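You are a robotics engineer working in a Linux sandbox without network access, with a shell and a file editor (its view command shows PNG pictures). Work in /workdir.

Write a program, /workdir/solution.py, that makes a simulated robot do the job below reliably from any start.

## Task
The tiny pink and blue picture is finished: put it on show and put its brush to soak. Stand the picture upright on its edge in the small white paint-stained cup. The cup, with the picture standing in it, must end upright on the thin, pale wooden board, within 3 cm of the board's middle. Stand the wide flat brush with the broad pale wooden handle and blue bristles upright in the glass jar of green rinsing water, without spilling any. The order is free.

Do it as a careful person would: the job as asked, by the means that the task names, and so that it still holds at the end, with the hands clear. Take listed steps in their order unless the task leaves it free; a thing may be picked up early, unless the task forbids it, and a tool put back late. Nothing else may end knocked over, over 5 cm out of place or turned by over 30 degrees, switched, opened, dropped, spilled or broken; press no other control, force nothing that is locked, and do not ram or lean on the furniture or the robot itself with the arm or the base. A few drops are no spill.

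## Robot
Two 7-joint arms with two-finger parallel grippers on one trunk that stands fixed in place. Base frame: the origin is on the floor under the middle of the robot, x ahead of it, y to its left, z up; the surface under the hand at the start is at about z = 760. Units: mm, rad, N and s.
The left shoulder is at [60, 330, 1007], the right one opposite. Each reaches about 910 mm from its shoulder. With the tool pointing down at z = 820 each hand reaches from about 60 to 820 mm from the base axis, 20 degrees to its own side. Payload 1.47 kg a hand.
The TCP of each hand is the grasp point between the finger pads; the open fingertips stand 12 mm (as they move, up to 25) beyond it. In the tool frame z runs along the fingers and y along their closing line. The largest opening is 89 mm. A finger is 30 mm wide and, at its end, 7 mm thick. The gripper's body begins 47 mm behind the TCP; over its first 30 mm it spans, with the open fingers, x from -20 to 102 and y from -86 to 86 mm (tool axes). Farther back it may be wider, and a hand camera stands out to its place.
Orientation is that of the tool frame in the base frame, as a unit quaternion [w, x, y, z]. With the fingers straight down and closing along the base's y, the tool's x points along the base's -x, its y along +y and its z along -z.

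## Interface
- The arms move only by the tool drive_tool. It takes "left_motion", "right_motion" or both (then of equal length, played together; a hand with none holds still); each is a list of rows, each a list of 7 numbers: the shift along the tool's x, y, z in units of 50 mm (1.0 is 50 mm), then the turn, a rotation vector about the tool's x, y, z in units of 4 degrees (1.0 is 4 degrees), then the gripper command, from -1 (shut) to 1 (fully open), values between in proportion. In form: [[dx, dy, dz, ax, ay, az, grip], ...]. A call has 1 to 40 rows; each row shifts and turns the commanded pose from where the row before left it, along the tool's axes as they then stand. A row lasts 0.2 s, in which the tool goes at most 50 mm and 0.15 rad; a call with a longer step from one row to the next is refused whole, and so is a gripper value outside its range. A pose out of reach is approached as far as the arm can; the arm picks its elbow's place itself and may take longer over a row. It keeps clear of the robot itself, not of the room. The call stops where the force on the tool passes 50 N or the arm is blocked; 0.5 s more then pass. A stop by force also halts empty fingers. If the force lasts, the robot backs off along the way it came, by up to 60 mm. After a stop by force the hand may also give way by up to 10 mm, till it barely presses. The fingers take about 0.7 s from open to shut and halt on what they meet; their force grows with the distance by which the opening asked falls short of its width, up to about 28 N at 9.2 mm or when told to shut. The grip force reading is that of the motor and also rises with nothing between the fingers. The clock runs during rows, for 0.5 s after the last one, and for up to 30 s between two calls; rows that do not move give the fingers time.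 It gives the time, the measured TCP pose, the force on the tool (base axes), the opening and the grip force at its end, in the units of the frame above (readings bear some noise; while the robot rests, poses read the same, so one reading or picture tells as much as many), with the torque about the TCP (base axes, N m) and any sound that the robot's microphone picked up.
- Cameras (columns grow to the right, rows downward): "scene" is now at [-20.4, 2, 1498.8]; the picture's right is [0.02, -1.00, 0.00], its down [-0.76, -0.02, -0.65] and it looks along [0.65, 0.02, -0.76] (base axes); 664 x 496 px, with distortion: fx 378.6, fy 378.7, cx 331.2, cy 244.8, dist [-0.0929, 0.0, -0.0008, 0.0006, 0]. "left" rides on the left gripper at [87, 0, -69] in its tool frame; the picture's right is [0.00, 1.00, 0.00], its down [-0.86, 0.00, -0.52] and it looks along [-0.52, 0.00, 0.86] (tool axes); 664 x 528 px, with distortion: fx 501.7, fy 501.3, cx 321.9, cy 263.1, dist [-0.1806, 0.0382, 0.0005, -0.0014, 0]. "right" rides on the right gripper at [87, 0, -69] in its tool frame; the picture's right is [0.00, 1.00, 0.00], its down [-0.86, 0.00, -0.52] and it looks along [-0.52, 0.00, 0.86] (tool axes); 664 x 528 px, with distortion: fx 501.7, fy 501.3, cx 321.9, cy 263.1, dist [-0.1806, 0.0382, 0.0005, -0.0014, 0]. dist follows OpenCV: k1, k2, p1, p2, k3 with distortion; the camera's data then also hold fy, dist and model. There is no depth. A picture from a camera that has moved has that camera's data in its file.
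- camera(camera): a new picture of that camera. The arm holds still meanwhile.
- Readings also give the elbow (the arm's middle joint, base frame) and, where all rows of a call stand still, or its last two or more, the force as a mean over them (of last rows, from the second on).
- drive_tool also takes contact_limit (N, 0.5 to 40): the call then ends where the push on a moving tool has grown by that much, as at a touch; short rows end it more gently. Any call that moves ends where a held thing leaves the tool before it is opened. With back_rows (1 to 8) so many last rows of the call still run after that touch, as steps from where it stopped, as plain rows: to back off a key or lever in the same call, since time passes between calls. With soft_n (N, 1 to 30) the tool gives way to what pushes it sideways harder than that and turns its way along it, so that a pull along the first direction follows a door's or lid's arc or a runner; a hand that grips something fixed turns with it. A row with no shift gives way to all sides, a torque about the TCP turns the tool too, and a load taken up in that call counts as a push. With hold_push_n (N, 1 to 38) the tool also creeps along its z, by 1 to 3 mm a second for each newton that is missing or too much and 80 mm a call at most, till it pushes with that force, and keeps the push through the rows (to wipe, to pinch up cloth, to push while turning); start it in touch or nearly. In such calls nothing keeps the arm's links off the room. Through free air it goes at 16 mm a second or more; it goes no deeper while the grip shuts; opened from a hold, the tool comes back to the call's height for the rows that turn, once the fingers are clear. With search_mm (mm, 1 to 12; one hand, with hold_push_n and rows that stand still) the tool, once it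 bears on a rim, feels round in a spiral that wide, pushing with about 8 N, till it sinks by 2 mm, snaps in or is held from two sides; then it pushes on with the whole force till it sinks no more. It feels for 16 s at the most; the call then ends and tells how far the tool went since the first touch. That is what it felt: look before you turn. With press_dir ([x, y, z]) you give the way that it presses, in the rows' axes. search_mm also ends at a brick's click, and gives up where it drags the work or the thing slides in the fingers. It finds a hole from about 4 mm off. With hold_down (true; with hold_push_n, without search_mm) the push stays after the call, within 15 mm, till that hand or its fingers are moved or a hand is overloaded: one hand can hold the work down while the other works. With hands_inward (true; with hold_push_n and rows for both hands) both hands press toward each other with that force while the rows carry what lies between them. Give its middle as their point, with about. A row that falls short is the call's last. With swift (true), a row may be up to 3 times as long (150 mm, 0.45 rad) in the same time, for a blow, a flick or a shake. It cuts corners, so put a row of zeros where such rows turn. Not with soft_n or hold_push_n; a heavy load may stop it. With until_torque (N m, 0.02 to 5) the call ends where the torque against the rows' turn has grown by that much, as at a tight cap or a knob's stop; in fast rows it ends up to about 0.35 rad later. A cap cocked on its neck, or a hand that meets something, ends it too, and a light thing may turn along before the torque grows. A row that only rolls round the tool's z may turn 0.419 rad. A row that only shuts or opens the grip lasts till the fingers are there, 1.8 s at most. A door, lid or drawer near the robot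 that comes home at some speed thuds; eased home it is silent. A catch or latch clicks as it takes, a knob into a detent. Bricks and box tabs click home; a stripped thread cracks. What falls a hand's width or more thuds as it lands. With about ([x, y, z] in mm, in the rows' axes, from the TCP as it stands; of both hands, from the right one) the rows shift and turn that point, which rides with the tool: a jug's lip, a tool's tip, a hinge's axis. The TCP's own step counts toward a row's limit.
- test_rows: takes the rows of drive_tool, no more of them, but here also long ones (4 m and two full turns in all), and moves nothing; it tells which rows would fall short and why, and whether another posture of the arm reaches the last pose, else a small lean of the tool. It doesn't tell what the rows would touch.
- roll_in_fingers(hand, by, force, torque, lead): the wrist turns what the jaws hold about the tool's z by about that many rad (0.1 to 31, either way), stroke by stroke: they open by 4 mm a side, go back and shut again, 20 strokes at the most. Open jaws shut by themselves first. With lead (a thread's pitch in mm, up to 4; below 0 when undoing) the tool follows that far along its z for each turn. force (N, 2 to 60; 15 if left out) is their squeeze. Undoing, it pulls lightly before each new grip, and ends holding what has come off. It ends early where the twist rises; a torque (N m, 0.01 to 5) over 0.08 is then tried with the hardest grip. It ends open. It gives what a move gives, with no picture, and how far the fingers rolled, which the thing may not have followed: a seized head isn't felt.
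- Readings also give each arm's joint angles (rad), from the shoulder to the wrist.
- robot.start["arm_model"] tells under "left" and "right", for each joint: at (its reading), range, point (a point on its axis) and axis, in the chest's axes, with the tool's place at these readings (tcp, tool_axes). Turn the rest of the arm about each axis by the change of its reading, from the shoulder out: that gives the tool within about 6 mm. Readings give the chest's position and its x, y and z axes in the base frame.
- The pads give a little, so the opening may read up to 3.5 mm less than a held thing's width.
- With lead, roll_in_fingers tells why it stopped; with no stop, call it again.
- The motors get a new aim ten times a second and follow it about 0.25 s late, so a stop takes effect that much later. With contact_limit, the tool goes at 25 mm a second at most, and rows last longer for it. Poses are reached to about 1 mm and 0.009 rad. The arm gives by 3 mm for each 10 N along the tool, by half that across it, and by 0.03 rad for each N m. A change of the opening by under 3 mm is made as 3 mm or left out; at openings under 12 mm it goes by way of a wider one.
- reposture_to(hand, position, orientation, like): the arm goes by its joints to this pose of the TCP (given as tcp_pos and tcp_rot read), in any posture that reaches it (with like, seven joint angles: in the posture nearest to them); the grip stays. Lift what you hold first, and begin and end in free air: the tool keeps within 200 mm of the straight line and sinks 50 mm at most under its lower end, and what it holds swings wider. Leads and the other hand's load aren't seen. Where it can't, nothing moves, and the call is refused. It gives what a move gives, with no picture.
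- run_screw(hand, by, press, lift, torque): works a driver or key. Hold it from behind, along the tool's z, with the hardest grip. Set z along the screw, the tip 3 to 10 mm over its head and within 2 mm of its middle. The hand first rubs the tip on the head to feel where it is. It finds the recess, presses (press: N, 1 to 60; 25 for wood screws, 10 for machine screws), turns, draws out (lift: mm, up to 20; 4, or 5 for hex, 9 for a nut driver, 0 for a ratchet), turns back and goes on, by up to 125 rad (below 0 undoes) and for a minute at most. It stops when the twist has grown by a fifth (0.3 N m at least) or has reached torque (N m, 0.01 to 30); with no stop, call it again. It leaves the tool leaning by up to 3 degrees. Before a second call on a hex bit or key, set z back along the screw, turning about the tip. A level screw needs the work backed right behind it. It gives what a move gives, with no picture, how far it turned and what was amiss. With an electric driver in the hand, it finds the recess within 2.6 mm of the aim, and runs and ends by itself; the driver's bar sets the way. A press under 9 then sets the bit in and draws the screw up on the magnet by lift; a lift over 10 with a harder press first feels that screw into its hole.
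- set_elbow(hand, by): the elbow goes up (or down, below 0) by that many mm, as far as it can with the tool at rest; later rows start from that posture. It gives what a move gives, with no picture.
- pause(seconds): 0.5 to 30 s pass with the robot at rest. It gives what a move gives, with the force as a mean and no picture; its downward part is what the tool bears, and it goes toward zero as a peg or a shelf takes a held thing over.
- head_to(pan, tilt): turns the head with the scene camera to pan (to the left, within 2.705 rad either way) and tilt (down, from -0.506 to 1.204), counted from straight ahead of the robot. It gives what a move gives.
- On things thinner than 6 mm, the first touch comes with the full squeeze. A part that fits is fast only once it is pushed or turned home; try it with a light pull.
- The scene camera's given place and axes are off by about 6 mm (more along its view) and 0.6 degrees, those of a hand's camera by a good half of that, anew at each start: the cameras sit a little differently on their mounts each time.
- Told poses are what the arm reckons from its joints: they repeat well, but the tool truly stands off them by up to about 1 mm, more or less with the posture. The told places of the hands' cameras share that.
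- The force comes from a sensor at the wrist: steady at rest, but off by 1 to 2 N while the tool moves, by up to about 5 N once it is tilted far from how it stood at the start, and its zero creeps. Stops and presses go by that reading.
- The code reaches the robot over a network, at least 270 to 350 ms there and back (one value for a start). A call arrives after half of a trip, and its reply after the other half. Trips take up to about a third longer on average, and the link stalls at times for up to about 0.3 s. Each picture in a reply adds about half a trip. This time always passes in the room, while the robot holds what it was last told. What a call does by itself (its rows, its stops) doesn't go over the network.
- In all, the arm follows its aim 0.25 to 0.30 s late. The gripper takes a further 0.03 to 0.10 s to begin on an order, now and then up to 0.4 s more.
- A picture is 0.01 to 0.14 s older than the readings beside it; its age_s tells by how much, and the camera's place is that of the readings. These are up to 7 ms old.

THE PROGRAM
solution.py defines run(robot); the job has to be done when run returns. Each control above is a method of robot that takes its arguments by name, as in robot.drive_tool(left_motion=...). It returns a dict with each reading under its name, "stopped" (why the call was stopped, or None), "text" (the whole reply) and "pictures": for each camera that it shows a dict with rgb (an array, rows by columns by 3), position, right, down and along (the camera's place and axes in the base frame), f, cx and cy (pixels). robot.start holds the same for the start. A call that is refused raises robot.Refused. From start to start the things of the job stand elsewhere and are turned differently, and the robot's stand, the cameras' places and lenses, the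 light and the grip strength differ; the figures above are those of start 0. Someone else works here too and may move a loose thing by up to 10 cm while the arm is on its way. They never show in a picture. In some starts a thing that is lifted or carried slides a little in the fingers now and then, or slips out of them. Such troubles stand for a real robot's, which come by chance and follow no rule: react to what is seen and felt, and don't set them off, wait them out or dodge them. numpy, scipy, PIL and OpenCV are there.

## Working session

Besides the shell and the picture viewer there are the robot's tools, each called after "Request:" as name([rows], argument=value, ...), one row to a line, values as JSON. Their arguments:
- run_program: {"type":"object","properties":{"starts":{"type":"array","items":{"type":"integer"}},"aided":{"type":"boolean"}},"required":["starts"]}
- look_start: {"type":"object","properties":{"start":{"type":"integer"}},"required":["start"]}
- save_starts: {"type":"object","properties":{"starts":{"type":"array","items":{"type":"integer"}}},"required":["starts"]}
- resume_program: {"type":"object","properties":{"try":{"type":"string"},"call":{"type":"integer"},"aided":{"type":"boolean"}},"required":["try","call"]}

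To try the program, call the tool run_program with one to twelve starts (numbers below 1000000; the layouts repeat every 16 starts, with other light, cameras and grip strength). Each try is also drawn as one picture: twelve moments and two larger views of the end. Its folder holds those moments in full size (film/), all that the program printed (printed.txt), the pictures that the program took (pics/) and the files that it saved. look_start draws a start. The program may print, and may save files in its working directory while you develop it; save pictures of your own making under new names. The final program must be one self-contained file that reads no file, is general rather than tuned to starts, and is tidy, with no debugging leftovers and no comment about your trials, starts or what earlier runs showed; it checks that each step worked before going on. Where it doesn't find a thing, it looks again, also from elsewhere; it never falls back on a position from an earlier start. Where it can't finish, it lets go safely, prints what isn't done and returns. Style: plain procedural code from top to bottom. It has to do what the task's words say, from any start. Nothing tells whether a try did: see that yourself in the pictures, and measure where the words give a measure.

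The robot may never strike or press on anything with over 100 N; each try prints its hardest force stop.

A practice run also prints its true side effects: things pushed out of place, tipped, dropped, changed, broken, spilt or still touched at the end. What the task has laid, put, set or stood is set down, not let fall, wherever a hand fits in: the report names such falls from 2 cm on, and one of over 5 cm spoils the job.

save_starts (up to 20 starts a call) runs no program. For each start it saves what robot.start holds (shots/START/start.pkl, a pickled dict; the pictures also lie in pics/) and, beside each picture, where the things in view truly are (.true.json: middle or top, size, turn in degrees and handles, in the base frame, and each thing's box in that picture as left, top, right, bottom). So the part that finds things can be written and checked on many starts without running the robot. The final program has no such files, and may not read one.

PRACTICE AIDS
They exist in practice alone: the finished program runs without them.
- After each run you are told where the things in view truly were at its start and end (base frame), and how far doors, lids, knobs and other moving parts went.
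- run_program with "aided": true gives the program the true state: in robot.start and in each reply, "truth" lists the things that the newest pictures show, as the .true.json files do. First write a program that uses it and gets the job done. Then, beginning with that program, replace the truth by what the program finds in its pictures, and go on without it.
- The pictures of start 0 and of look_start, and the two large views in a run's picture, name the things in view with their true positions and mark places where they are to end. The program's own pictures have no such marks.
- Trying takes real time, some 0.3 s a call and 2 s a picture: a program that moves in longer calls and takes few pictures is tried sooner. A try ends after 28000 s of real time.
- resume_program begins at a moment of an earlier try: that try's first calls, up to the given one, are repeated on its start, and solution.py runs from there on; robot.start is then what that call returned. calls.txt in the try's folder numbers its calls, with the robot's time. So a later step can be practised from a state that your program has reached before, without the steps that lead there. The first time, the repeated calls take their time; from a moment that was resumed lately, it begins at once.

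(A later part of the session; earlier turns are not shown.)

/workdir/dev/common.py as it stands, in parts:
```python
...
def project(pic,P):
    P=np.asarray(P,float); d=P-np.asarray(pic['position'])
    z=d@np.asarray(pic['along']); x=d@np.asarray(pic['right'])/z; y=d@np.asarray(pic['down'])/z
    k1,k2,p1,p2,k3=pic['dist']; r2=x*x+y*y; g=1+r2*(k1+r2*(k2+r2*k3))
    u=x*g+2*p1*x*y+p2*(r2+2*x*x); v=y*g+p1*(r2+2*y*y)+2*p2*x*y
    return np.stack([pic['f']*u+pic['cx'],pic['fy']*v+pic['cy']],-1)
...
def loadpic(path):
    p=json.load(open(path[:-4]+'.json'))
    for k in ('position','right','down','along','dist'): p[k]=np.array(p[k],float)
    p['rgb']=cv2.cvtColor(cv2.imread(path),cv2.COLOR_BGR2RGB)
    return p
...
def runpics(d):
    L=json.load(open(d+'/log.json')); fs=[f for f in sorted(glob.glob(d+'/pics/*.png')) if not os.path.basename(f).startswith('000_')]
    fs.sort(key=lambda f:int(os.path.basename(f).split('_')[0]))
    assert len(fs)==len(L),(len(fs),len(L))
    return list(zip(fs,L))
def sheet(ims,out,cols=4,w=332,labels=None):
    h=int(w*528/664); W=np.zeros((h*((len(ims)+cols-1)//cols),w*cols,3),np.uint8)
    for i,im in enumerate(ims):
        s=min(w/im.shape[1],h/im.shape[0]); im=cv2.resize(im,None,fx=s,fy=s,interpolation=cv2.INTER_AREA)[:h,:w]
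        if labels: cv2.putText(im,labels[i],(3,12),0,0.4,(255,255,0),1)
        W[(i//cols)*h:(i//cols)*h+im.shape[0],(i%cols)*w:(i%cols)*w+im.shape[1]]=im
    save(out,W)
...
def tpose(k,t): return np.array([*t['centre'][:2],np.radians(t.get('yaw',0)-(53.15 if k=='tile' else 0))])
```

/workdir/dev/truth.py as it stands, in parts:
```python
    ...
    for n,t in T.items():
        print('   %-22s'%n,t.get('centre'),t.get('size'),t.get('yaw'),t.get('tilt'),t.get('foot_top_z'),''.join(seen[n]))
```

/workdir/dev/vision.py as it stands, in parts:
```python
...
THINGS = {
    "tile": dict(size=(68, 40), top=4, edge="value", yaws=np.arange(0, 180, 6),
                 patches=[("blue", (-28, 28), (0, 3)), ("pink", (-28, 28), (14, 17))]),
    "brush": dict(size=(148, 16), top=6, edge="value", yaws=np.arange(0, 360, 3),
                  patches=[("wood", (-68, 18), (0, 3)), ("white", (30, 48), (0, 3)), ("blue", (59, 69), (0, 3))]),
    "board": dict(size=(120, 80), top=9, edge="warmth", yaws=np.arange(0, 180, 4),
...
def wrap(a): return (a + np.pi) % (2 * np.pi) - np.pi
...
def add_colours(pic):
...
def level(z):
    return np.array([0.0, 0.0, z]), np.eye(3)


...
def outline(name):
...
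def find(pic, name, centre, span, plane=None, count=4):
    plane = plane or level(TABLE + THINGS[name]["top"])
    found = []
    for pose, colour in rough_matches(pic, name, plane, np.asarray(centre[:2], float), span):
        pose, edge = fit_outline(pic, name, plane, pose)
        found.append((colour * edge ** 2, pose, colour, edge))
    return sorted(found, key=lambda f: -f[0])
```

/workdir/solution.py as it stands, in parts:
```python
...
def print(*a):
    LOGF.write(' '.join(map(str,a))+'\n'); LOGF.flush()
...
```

View /workdir/dev/m1.png

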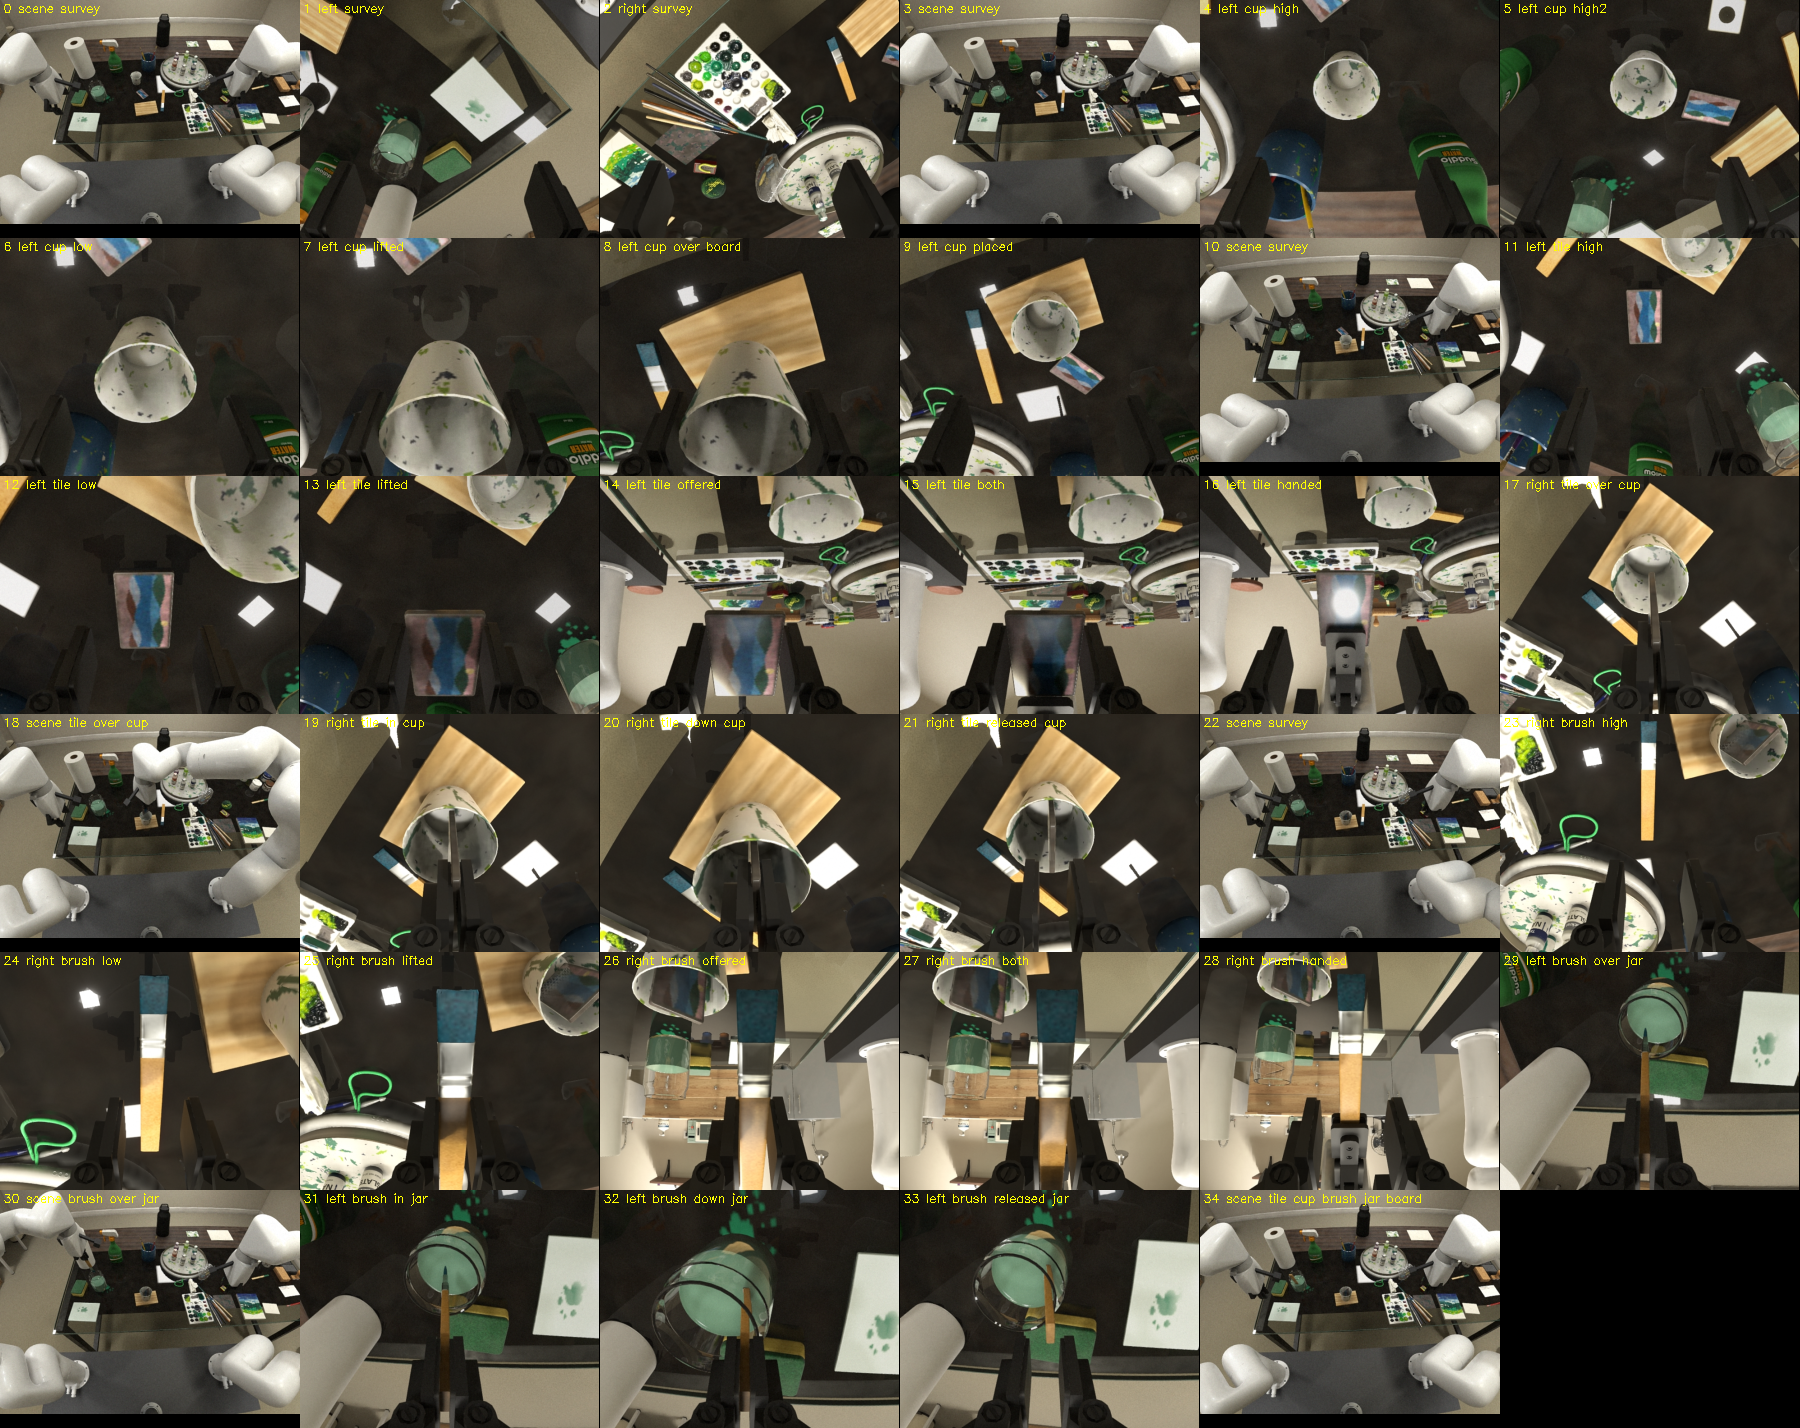

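```bash
cd /workdir/dev; cat > ev3.py <<'E'
from common import *
import vision as V, sys
for d in sys.argv[1:]:
  print(d)
  for i,(f,l) in enumerate(runpics(d)):
    pic=V.add_colours(loadpic(f))
    out=[]
    for k,t in l['truth'].items():
        if k not in l['tag'] or t.get('tilt',0)>5: continue
        z=t['foot_top_z'][0]+V.THINGS[k]['top']
        r=V.find(pic,k,t['centre'],60,V.level(z))
        if not r: out.append(f'{k} NONE'); continue
        s,p,c,e=r[0]; tp=tpose(k,t)
        out.append(f"{k} s{s:.2f} c{c:.2f} e{e:.2f} d{(p[:2]-tp[:2]).round(1)} a{np.degrees(V.wrap(2*(p[2]-tp[2]))/2) if k in('tile','brush','board') else 0:.1f}")
    if out: print(' ',i,l['cam'],l['tag'],'|',' ; '.join(out))
E
python ev3.py ../runs/006_start3 ../runs/005_start0 ../runs/006_start11
```

```text
../runs/006_start3
  4 left cup high | cup s0.89 c1.00 e0.94 d[ 1.  -0.1] a0.0
  5 left cup high2 | cup s0.92 c0.97 e0.97 d[-1.3  0.2] a0.0
  6 left cup low | cup s0.87 c1.00 e0.93 d[ 1.4 -0.5] a0.0
  7 left cup lifted | cup s0.54 c0.96 e0.75 d[ 2.6 -0.6] a0.0
  8 left cup over board | cup s0.46 c0.89 e0.72 d[ 1.8 -0.8] a0.0 ; board s0.47 c0.78 e0.78 d[ 0.9 -0.4] a-0.0
  9 left cup placed | cup s0.76 c0.99 e0.88 d[ 0.2 -0.5] a0.0
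  11 left tile high | tile s0.93 c1.00 e0.97 d[ 0.2 -0.3] a-0.2
  12 left tile low | tile s0.98 c0.98 e1.00 d[0.3 0.2] a0.3
  13 left tile lifted | tile s0.40 c0.93 e0.66 d[3.2 0.3] a0.8
  17 right tile over cup | cup s0.71 c0.99 e0.85 d[3.5 1.6] a0.0
  18 scene tile over cup | cup s0.22 c0.83 e0.51 d[ 3.8 -8.8] a0.0
  19 right tile in cup | cup s0.46 c0.71 e0.81 d[3.6 1.5] a0.0
  20 right tile down cup | cup s0.03 c0.30 e0.31 d[-10.8   6.6] a0.0
  21 right tile released cup | cup s0.44 c0.68 e0.81 d[3.8 1.4] a0.0
  23 right brush high | brush s1.00 c1.00 e1.00 d[0.3 2.9] a-0.5
  24 right brush low | brush s0.86 c1.00 e0.93 d[0.9 3.7] a-0.4
  25 right brush lifted | brush s0.32 c0.77 e0.64 d[0.5 3.7] a-0.4
  29 left brush over jar | jar s0.51 c0.95 e0.74 d[-1.  -1.5] a0.0
  30 scene brush over jar | jar s0.84 c1.00 e0.92 d[ 6.4 -8.8] a0.0
  31 left brush in jar | jar s0.51 c0.99 e0.72 d[-0.9 -1.1] a0.0
  32 left brush down jar | jar s0.46 c0.89 e0.72 d[0.5 1.2] a0.0
  33 left brush released jar | jar s0.41 c0.85 e0.69 d[0.6 0.9] a0.0
  34 scene tile cup brush jar board | cup s0.23 c0.67 e0.58 d[ 6.  -9.3] a0.0 ; board s0.52 c0.73 e0.84 d[ 3.3 -9.3] a-1.0 ; jar s0.46 c0.72 e0.81 d[ 8.7 -7.7] a0.0
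../runs/005_start0
  1 left cup high | cup s0.49 c0.98 e0.71 d[4.9 2.2] a0.0
  2 left cup low | cup s0.16 c0.94 e0.42 d[7.3 5.6] a0.0
  3 left cup lifted | cup s0.32 c1.00 e0.57 d[9.8 3.6] a0.0
  4 left cup over board | cup s0.03 c0.66 e0.21 d[-58.3  20.2] a0.0 ; board s0.30 c0.97 e0.55 d[ 8.  -0.4] a-1.0
  5 left cup placed | cup s0.28 c1.00 e0.53 d[9.9 0. ] a0.0
  7 right tile high | tile s0.81 c0.93 e0.93 d[ 0.2 -2.5] a-0.6
  8 right tile low | tile s0.63 c0.96 e0.81 d[-1.  -1.7] a-0.6
  9 right tile lifted | tile s0.35 c0.77 e0.67 d[-3.7  0.1] a-0.6
  13 left tile over cup | cup s0.24 c0.97 e0.50 d[0.5 4.6] a0.0
  14 scene tile over cup | cup s0.56 c1.00 e0.75 d[  1.5 -10.2] a0.0
  15 left tile in cup | cup s0.09 c0.84 e0.33 d[ 1.7 14. ] a0.0
  16 left tile down cup | cup s0.05 c0.79 e0.25 d[-28.7  12.1] a0.0
  17 left tile released cup | cup s0.29 c1.00 e0.54 d[1.2 4.8] a0.0
  19 right brush high | brush s0.97 c1.00 e0.99 d[1.1 0.6] a-0.4
  20 right brush low | brush s0.66 c1.00 e0.81 d[0.7 1.3] a-0.4
  21 right brush lifted | brush s0.33 c0.80 e0.64 d[0.8 0.8] a-0.4
  25 left brush over jar | jar s0.38 c0.97 e0.62 d[-1.3  4.4] a0.0
  26 scene brush over jar | jar s0.79 c1.00 e0.89 d[  3.  -10.3] a0.0
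  27 left brush in jar | jar s0.33 c0.96 e0.58 d[-0.8  4.5] a0.0
  28 left brush down jar | jar s0.16 c0.85 e0.43 d[1.9 2.2] a0.0
  29 left brush released jar | jar s0.17 c0.71 e0.49 d[23. 19.] a0.0
  30 scene tile cup brush jar | cup s0.43 c0.69 e0.79 d[  4.  -10.1] a0.0 ; jar s0.56 c0.74 e0.88 d[  5.9 -10.7] a0.0
../runs/006_start11
  4 right cup high | cup s0.81 c0.96 e0.92 d[ 3.5 -1.7] a0.0
  5 right cup high2 | cup s0.87 c0.92 e0.97 d[-3.   1.3] a0.0
  6 right cup low | cup s0.31 c0.96 e0.57 d[ 0.7 -0.8] a0.0
  7 right cup lifted | cup s0.28 c1.00 e0.53 d[ 2.1 -3.8] a0.0
  8 right cup over board | cup s0.19 c0.95 e0.44 d[-1.  -2.7] a0.0 ; board s0.25 c0.72 e0.59 d[4.2 0.4] a-0.5
  9 right cup placed | cup s0.63 c1.00 e0.79 d[3.5 0.1] a0.0
  11 right tile high | tile s0.98 c0.98 e1.00 d[ 1.9 -2.9] a-0.0
  12 right tile low | tile s0.47 c0.86 e0.74 d[ 0.7 -2.4] a-0.2
  13 right tile lifted | tile s0.20 c0.70 e0.53 d[-0.1 -2.7] a0.9
  17 left tile over cup | cup s0.78 c0.96 e0.90 d[1.6 3.2] a0.0
  18 scene tile over cup | cup s0.44 c0.96 e0.68 d[-5.8 -6.6] a0.0
  19 left tile in cup | cup s0.33 c0.86 e0.62 d[1.4 3.2] a0.0
  20 left tile down cup | cup s0.04 c0.61 e0.26 d[-11.7 -32.1] a0.0
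  21 left tile released cup | cup s0.50 c1.00 e0.71 d[1.9 3.2] a0.0
  23 right brush high | brush s1.00 c1.00 e1.00 d[2.7 3.8] a-0.0
  24 right brush low | brush s0.69 c1.00 e0.83 d[2.9 0.5] a-0.1
  25 right brush lifted | brush s1.00 c1.00 e1.00 d[1.3 1.5] a-0.6
  26 right brush offered | brush NONE
  27 right brush both | brush NONE
  28 right brush handed | brush NONE
  29 left brush over jar | brush NONE ; jar s0.52 c0.99 e0.72 d[-0.3  1.6] a0.0
  30 scene brush over jar | brush s1.00 c1.00 e1.00 d[-2.  -5.1] a-0.3 ; jar s0.89 c1.00 e0.94 d[-6.4 -8.6] a0.0
  31 left brush in jar | brush NONE ; jar s0.60 c0.96 e0.79 d[-0.5  1.9] a0.0
  32 left brush down jar | brush NONE ; jar s0.57 c0.98 e0.76 d[-0.5  2. ] a0.0
  33 left brush released jar | brush NONE ; jar s0.60 c1.00 e0.78 d[-0.   1.9] a0.0
  34 scene tile cup brush jar board | cup s0.32 c0.72 e0.67 d[-3.3 -6.4] a0.0 ; board s0.46 c0.69 e0.82 d[-5.9 -6.4] a0.3 ; brush s1.00 c1.00 e1.00 d[-2.  -5.3] a-0.4 ; jar s0.95 c1.00 e0.97 d[-6.3 -8.7] a0.0
```

```bash
cd /workdir/dev; cat > m2.py <<'E'
from common import *
import vision as V, sys
ims=[];labs=[]
for d,idx in (('../runs/005_start0',[1,2,3,4,5,13,15,16,17]),('../runs/006_start11',[6,7,8])):
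  R=runpics(d)
  for i in idx:
    f,l=R[i]; pic=V.add_colours(loadpic(f)); t=l['truth']['cup']; z=t['foot_top_z'][0]+60
    im=pic['rgb'].copy()
    pts,n=V.outline('cup')
    for q in project(pic,np.c_[pts+t['centre'][:2],np.full(len(pts),z)]): cv2.circle(im,tuple(np.int32(q.round())),1,(255,0,0),-1)
    ims.append(im); labs.append(f"{d[-7:]} {i} {l['tag']}")
sheet(ims,'m2.png',cols=4,w=450,labels=labs)
E
python m2.py; grep -n "cup" ../runs/005_start0/log.txt | cut -c1-150 | head
```

```text
grep: ../runs/005_start0/log.txt: No such file or directory
```

View /workdir/dev/m2.png

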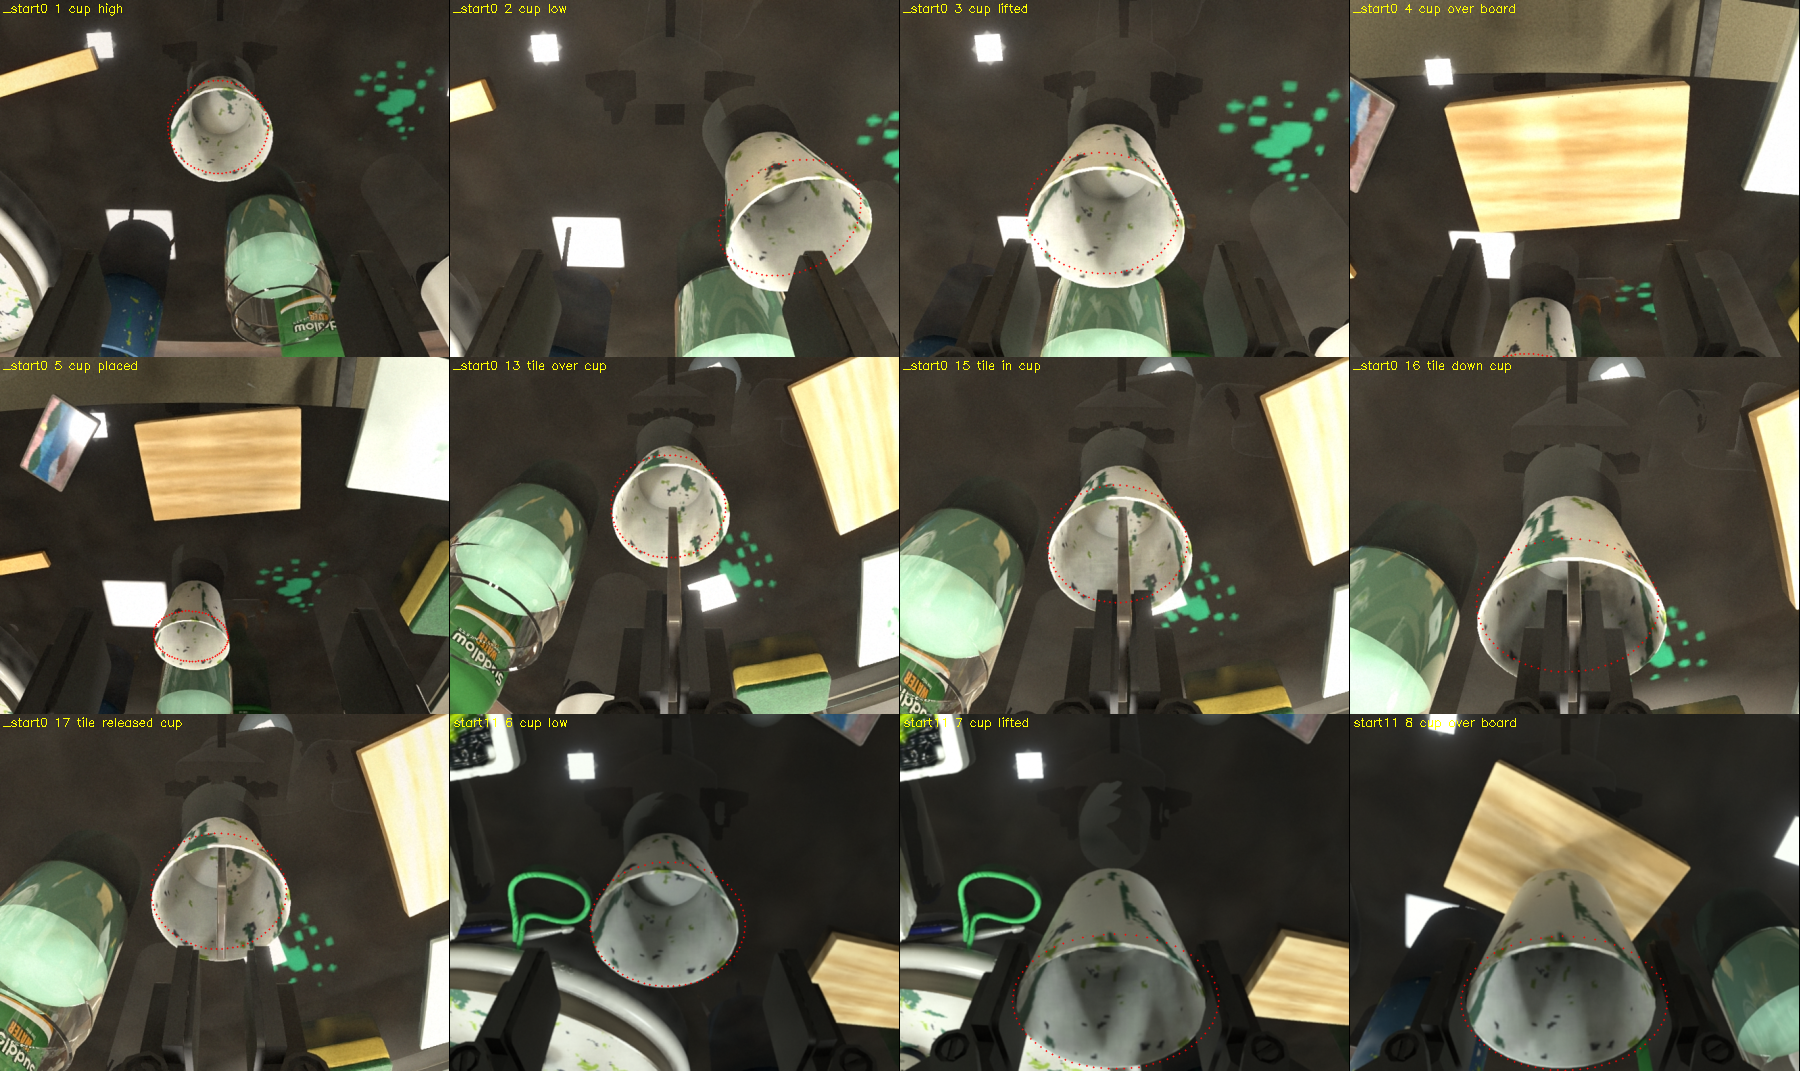

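```bash
cd /workdir/dev; cat > part1.py <<'E'
"""Stand the picture tile in the cup, the cup on the board, and the brush in the jar.

The cup goes to the board first. The tile and the brush lie flat, so one hand picks each of them up
from above and tilts it, and the other hand takes it by its upper end and lowers it into its vessel.
Lengths are in mm and angles in rad. The pose of a thing is (x, y, height of its top face, yaw).
"""
from types import SimpleNamespace

import cv2
import numpy as np
from scipy import ndimage
from scipy.spatial.transform import Rotation

TABLE = 760.0
DOWN = np.array([0.0, 0.0, -1.0])
SIDE = {"left": 1.0, "right": -1.0}
OTHER = {"left": "right", "right": "left"}

# How each thing looks: the size and height of the face that is sought (for the jar, its water), the
# depth and taper of the wall under that face, the picture channel in which its outline stands out,
# the yaws to try in degrees, and its colour patches as (colour, range along it, range to each side).
LOOKS = {
    "tile": dict(size=(68, 40), top=4, wall=(0, 1), edge="value", yaws=range(0, 180, 6),
                 patches=[("blue", (-28, 28), (0, 3)), ("pink", (-28, 28), (14, 17))]),
    "brush": dict(size=(148, 16), top=6, wall=(0, 1), edge="value", yaws=range(0, 360, 3),
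                  patches=[("wood", (-68, 18), (0, 3)), ("white", (30, 48), (0, 3)), ("blue", (59, 69), (0, 3))]),
    "board": dict(size=(120, 80), top=9, wall=(9, 1), edge="warmth", yaws=range(0, 180, 4),
                  patches=[("wood", (-54, 54), (12, 34))]),
    "cup": dict(size=(64.5,), top=60, wall=(60, 0.7), edge="paleness", yaws=[0],
                patches=[("white", (-20, 20), (7, 20))]),
    "jar": dict(size=(79,), top=56, wall=(0, 1), edge="green", yaws=[0],
                patches=[("water", (-25, 25), (8, 25))]),
}
CELL = 2.0


# ---------------------------------------------------------------- geometry

def wrap(angle):
    return (angle + np.pi) % (2 * np.pi) - np.pi


def heading(yaw):
    return np.array([np.cos(yaw), np.sin(yaw), 0.0])


def spin(yaw):
    return np.array([[np.cos(yaw), -np.sin(yaw)], [np.sin(yaw), np.cos(yaw)]])


def at_height(xy, z):
    """One point or many, put at height z."""
    xy = np.asarray(xy, float)[..., :2]
    return np.concatenate([xy, np.full_like(xy[..., :1], z)], -1)


def apart(a, b):
    return np.hypot(a[0] - b[0], a[1] - b[1])


# ---------------------------------------------------------------- pictures

def ramp(x, zero, one):
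    return np.clip((x - zero) / (one - zero), 0, 1)


def add_channels(pic):
    """Add the edge channels and a map from 0 to 1 for each colour; glare may hide a glossy colour."""
    r, g, b = cv2.split(cv2.GaussianBlur(pic["rgb"].astype(np.float32), (0, 0), 0.6))
    value, least = np.maximum(np.maximum(r, g), b), np.minimum(np.minimum(r, g), b)
    red, blue = np.log((r + 5) / (g + 5)), np.log((b + 5) / (g + 5))
    glare = 0.5 * ramp(least, 170, 230)
    return dict(
        pic, value=value, paleness=2 * least - value, warmth=r - b, green=g,
        wood=ramp(r - b, 28, 50) * ramp(red, -0.06, 0.0) * ramp(blue, -0.12, -0.22),
        blue=np.maximum(glare, ramp(b - r, 4, 16) * ramp(blue, -0.08, 0.0)),
        pink=np.maximum(glare, ramp(red, 0.0, 0.08) * ramp(blue, -0.26, -0.16) * ramp(r, 40, 60)),
        water=np.maximum(glare, ramp(red, -0.05, -0.13) * ramp(red, -0.55, -0.42) * ramp(blue, -0.4, -0.3)
                         * ramp(blue, 0.0, -0.07) * ramp(g, 45, 70)),
        white=ramp(least, 35, 55) * ramp(abs(red), 0.2, 0.12) * ramp(blue, -0.32, -0.22))


def sample(pic, channel, points, outside=0.0):
    """A channel's values where the camera sees a two-dimensional array of points."""
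    rays = points - pic["position"]
    depth = np.maximum(rays @ pic["along"], 1.0)
    x, y = rays @ pic["right"] / depth, rays @ pic["down"] / depth
    k1, k2, p1, p2, k3 = pic["dist"]
    r2 = np.minimum(x * x + y * y, 2.0)
    gain = 1 + r2 * (k1 + r2 * (k2 + r2 * k3))
    u = pic["cx"] + pic["f"] * (x * gain + 2 * p1 * x * y + p2 * (r2 + 2 * x * x))
    v = pic["cy"] + pic["fy"] * (y * gain + p1 * (r2 + 2 * y * y) + 2 * p2 * x * y)
    return cv2.remap(pic[channel], u.astype(np.float32), v.astype(np.float32), cv2.INTER_LINEAR, borderValue=outside)


def outline(name):
    """Points round a thing's top face, from its middle, and their outward normals."""
    half = np.array(LOOKS[name]["size"]) / 2
    if len(half) == 1:
        normals = np.array([heading(a)[:2] for a in np.radians(range(0, 360, 5))])
        return half * normals, normals
    points, normals = [], []
    for normal in np.array([(1.0, 0.0), (0.0, 1.0), (-1.0, 0.0), (0.0, -1.0)]):
        extent = half @ abs(normal[::-1]) - 3
        for t in np.linspace(-extent, extent, 10 + int(extent / 5)):
            points.append(normal * half + t * normal[::-1])
            normals.append(normal)
    return np.array(points), np.array(normals)


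def rough_matches(pic, name, centre, span):
    """The few best poses within span of centre by colours and outline, each with its colour score."""
    looks = LOOKS[name]
    n = int((span + np.linalg.norm(looks["size"]) / 2) / CELL) + 3
    shifts = np.dstack(np.mgrid[-n:n + 1, -n:n + 1]) * CELL
    grid = at_height(shifts + centre[:2], centre[2])
    patches = [(sample(pic, colour, grid),
                np.array([(u, side * v) for u in np.linspace(*along, 6) for v in across for side in (1, -1)]))
               for colour, along, across in looks["patches"]]
    slope = np.nan_to_num(np.gradient(cv2.GaussianBlur(sample(pic, looks["edge"], grid, np.nan), (5, 5), 0.9)))
    slope /= np.hypot(*slope) + 3
    likely = cv2.blur(patches[0][0], (int(min(looks["size"]) / CELL),) * 2) > 0.15
    cells = np.flatnonzero(likely & (abs(shifts).max(2) <= span))
    rim, normals = outline(name)

    def under(image, xy, yaw):
        return image.take(cells[:, None] + np.rint(xy @ spin(yaw).T / CELL).astype(int) @ (2 * n + 1, 1))

    best = np.zeros((3, likely.size))
    for yaw in np.radians(looks["yaws"]):
        colour = np.prod([under(image, xy, yaw).mean(1) for image, xy in patches], 0)
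        edge = -sum(under(slope[k], rim, yaw) @ (normals @ spin(yaw)[k]) for k in (0, 1)) / len(rim)
        better = colour * edge > best[0, cells]
        best[:, cells[better]] = np.array([colour * edge, colour, np.full(len(cells), yaw)])[:, better]
    score = best[0].reshape(likely.shape)
    peaks = np.flatnonzero((score == ndimage.maximum_filter(score, 9)) & (score > 0.03))
    return [(np.r_[grid.reshape(-1, 3)[i], best[2, i]], best[1, i]) for i in peaks[np.argsort(-best[0, peaks])][:8]]


def fit_outline(pic, name, guess):
    """Fit a thing's silhouette to the picture's edges; gives its pose and the share of it that fits."""
    looks, eye, pose = LOOKS[name], pic["position"], np.array(guess, float)
    depth, taper = looks["wall"]
    pixel = np.linalg.norm(pose[:3] - eye) / pic["f"]
    near = max(1.3, pixel)
    stiffness = np.array([0.02, 0.02, (0.3 * pixel) ** 2, 50.0])
    for window in (6, 4, 3, 3):
        arms, normals = (a @ spin(pose[3]).T for a in outline(name))
        height = eye[2] - pose[2]
        top = pose[:2] + arms
        foot = eye[:2] + (pose[:2] + taper * arms - eye[:2]) * height / (height + depth)
        wall_shows = ((foot - top) * normals).sum(1, keepdims=True) > 0
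        points = np.where(wall_shows, foot, top)

        offsets = np.arange(-window - 2 * pixel, window + 2 * pixel, max(0.3, pixel / 2))
        lines = points[:, None] + offsets[:, None] * normals[:, None]
        tangents = (normals @ spin(np.pi / 2).T)[:, None]
        profiles = np.mean([sample(pic, looks["edge"], at_height(lines + t * tangents, pose[2]), np.nan)
                            for t in (-1, 0, 1)], 0)
        fall = np.nan_to_num(-ndimage.gaussian_filter1d(profiles, 1.5, axis=1, order=1, mode="nearest"))
        steepest = fall.argmax(1)
        strong = (fall.max(1) > 2.5) & (steepest > 0) & (steepest < len(offsets) - 1)

        effect = np.c_[normals, ((points - eye[:2]) * normals).sum(1) / height, -(arms * tangents[:, 0]).sum(1)]
        effect *= np.where(wall_shows, height / (height + depth), 1)
        change = np.zeros(4)
        for slack in (4, 2, 1, 1, 0.7):
            miss = offsets[steepest] - effect @ change
            weighted = effect.T * strong / (1 + (miss / (slack * near)) ** 2) ** 2
            change = np.linalg.solve(weighted @ effect + np.diag(stiffness),
                                     weighted @ offsets[steepest] + stiffness * (guess - pose))
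        pose += change
    return pose, np.mean(strong & (abs(miss) < near))


def find(pic, name, centre, span):
    """The best pose of a thing whose top is at about centre's height, and a score from 0 to 1."""
    best = (None, 0.0)
    for guess, colour in rough_matches(pic, name, np.asarray(centre, float), span):
        pose, fit = fit_outline(pic, name, guess)
        if colour * fit ** 2 > best[1]:
            best = (pose, colour * fit ** 2)
    return best
E
cat > ev3.py <<'E'
from common import *
import part1 as V, sys
from scipy.spatial.transform import Rotation
for d in sys.argv[1:]:
  print(d); rows=[]
  for i,(f,l) in enumerate(runpics(d)):
    if l['cam']=='scene': continue
    pic=V.add_channels(loadpic(f))
    w,x,y,z=l['tcp'][1]; R=Rotation.from_quat([x,y,z,w]).as_matrix()
    for k,t in l['truth'].items():
        if k not in l['tag'] or t.get('tilt',0)>5: continue
        z=t['foot_top_z'][0]+V.LOOKS[k]['top']; c=np.array([*t['centre'][:2],z])
        p,s=V.find(pic,k,c,60)
        if p is None: continue
        tp=tpose(k,t)
        rows.append((l['cam'],f"{i:2d} {l['tag']:20s} {k:6s} s{s:.2f} tool-d {(R.T@(p[:3]-c)).round(1)} a{np.degrees(V.wrap(2*(p[3]-tp[2]))/2) if k in('tile','brush','board') else 0:.1f}"))
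  for c,r in sorted(rows): print(' ',c,r)
E
python ev3.py ../runs/006_start3 ../runs/005_start0 ../runs/006_start11
```

```text
../runs/006_start3
  left  4 cup high             cup    s0.89 tool-d [ 0.2 -0.1 -1.4] a0.0
  left  5 cup high2            cup    s0.81 tool-d [-0.1  0.8 -1. ] a0.0
  left  6 cup low              cup    s0.79 tool-d [ 0.3 -0.4 -1.2] a0.0
  left  7 cup lifted           cup    s0.38 tool-d [ 0.1 -0.6 -0.8] a0.0
  left  8 cup over board       board  s0.37 tool-d [-3.2  0.6  0. ] a-0.0
  left  8 cup over board       cup    s0.36 tool-d [ 0.2 -0.3 -0.7] a0.0
  left  9 cup placed           cup    s0.73 tool-d [-0.4 -0.4  0.3] a0.0
  left 11 tile high            tile   s0.87 tool-d [ 2.4 -0.1 -6.4] a0.2
  left 12 tile low             tile   s0.98 tool-d [ 1.4  0.  -3.1] a0.2
  left 13 tile lifted          tile   s0.42 tool-d [ 1.1 -1.5 -2.5] a2.1
  left 29 brush over jar       jar    s0.49 tool-d [1.1 0.9 1. ] a0.0
  left 31 brush in jar         jar    s0.48 tool-d [0.7 0.8 1. ] a0.0
  left 32 brush down jar       jar    s0.56 tool-d [ 0.9  0.3 -4. ] a0.0
  left 33 brush released jar   jar    s0.46 tool-d [ 0.9  0.3 -4. ] a0.0
  right 17 tile over cup        cup    s0.88 tool-d [-0.4  3.5 -0.6] a0.0
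  right 19 tile in cup          cup    s0.49 tool-d [-0.6  3.6 -0.2] a0.0
  right 20 tile down cup        cup    s0.09 tool-d [ 0.   4.1 -0.9] a0.0
  right 21 tile released cup    cup    s0.49 tool-d [-0.8  3.7 -0.3] a0.0
  right 23 brush high           brush  s1.00 tool-d [ 0.5  2.9 -0.8] a-0.5
  right 24 brush low            brush  s0.86 tool-d [-0.1  3.8 -0.3] a-0.4
  right 25 brush lifted         brush  s0.35 tool-d [ 0.3  3.7 -0.9] a-0.4
../runs/005_start0
  left  1 cup high             cup    s0.85 tool-d [-1.8  2.3 -7.7] a0.0
  left  2 cup low              cup    s0.49 tool-d [-1.6  1.8 -8.6] a0.0
  left  3 cup lifted           cup    s0.74 tool-d [-0.2  1.9 -8.7] a0.0
  left  4 cup over board       board  s0.84 tool-d [-1.7  2.4 -7.6] a-0.7
  left  4 cup over board       cup    s0.05 tool-d [57.8 -4.8  0.1] a0.0
  left  5 cup placed           cup    s0.87 tool-d [  1.4   1.7 -10.3] a0.0
  left 13 tile over cup        cup    s0.76 tool-d [-2.2  1.4 -6.7] a0.0
  left 15 tile in cup          cup    s0.29 tool-d [-1.5  1.1 -4.4] a0.0
  left 16 tile down cup        cup    s0.36 tool-d [-0.5  1.5 -8. ] a0.0
  left 17 tile released cup    cup    s0.52 tool-d [-1.7  1.  -7.6] a0.0
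  left 25 brush over jar       jar    s0.53 tool-d [-1.6  2.5 -4.9] a0.0
  left 27 brush in jar         jar    s0.67 tool-d [-0.8  2.3 -5.9] a0.0
  left 28 brush down jar       jar    s0.59 tool-d [  0.4   1.3 -11.3] a0.0
  left 29 brush released jar   jar    s0.54 tool-d [  0.1   1.8 -12. ] a0.0
  right  7 tile high            tile   s0.81 tool-d [-0.8 -1.9 -1.6] a-0.6
  right  8 tile low             tile   s0.60 tool-d [-1.2 -1.9  1.3] a-0.5
  right  9 tile lifted          tile   s0.33 tool-d [ 3.5 -2.1 -0.5] a-0.7
  right 19 brush high           brush  s0.97 tool-d [-1.4 -1.2  2.7] a-0.4
  right 20 brush low            brush  s1.00 tool-d [-1.7 -1.   4.2] a-0.4
  right 21 brush lifted         brush  s0.35 tool-d [-1.1 -1.1  2.1] a-0.5
../runs/006_start11
  left 17 tile over cup        cup    s0.69 tool-d [-1.8  0.9 -2.8] a0.0
  left 19 tile in cup          cup    s0.60 tool-d [-1.9  1.2 -3.3] a0.0
  left 20 tile down cup        cup    s0.26 tool-d [-2.1  0.9 -3.3] a0.0
  left 21 tile released cup    cup    s0.60 tool-d [-2.7  0.8 -2.7] a0.0
  left 29 brush over jar       jar    s0.58 tool-d [-0.4  0.4 -3.3] a0.0
  left 31 brush in jar         jar    s0.58 tool-d [-0.5  0.6 -3.3] a0.0
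  left 32 brush down jar       jar    s0.80 tool-d [-0.4  1.4 -2.8] a0.0
  left 33 brush released jar   jar    s0.69 tool-d [-0.4  0.8 -3.4] a0.0
  right  4 cup high             cup    s0.86 tool-d [-4.3 -2.   2.3] a0.0
  right  5 cup high2            cup    s0.84 tool-d [-2.8 -2.6  2.7] a0.0
  right  6 cup low              cup    s0.83 tool-d [-4.  -1.3  3.1] a0.0
  right  7 cup lifted           cup    s0.41 tool-d [-3.2 -2.4  2.1] a0.0
  right  8 cup over board       board  s0.33 tool-d [-6.8 -2.5  3.7] a-0.3
  right  8 cup over board       cup    s0.67 tool-d [-3.1 -1.4  2.9] a0.0
  right  9 cup placed           cup    s0.56 tool-d [-5.8 -1.6  4.9] a0.0
  right 11 tile high            tile   s0.98 tool-d [-1.9 -1.8 -2.8] a-0.1
  right 12 tile low             tile   s0.47 tool-d [-2.1 -1.9  0.8] a-0.1
  right 13 tile lifted          tile   s0.27 tool-d [-3.7 -1.9  1.9] a-0.2
  right 23 brush high           brush  s1.00 tool-d [-4.4 -3.2  2.9] a0.0
  right 24 brush low            brush  s0.97 tool-d [-4.2 -3.1  3.6] a-0.0
  right 25 brush lifted         brush  s1.00 tool-d [-2.6 -2.1  2.1] a-0.6
```

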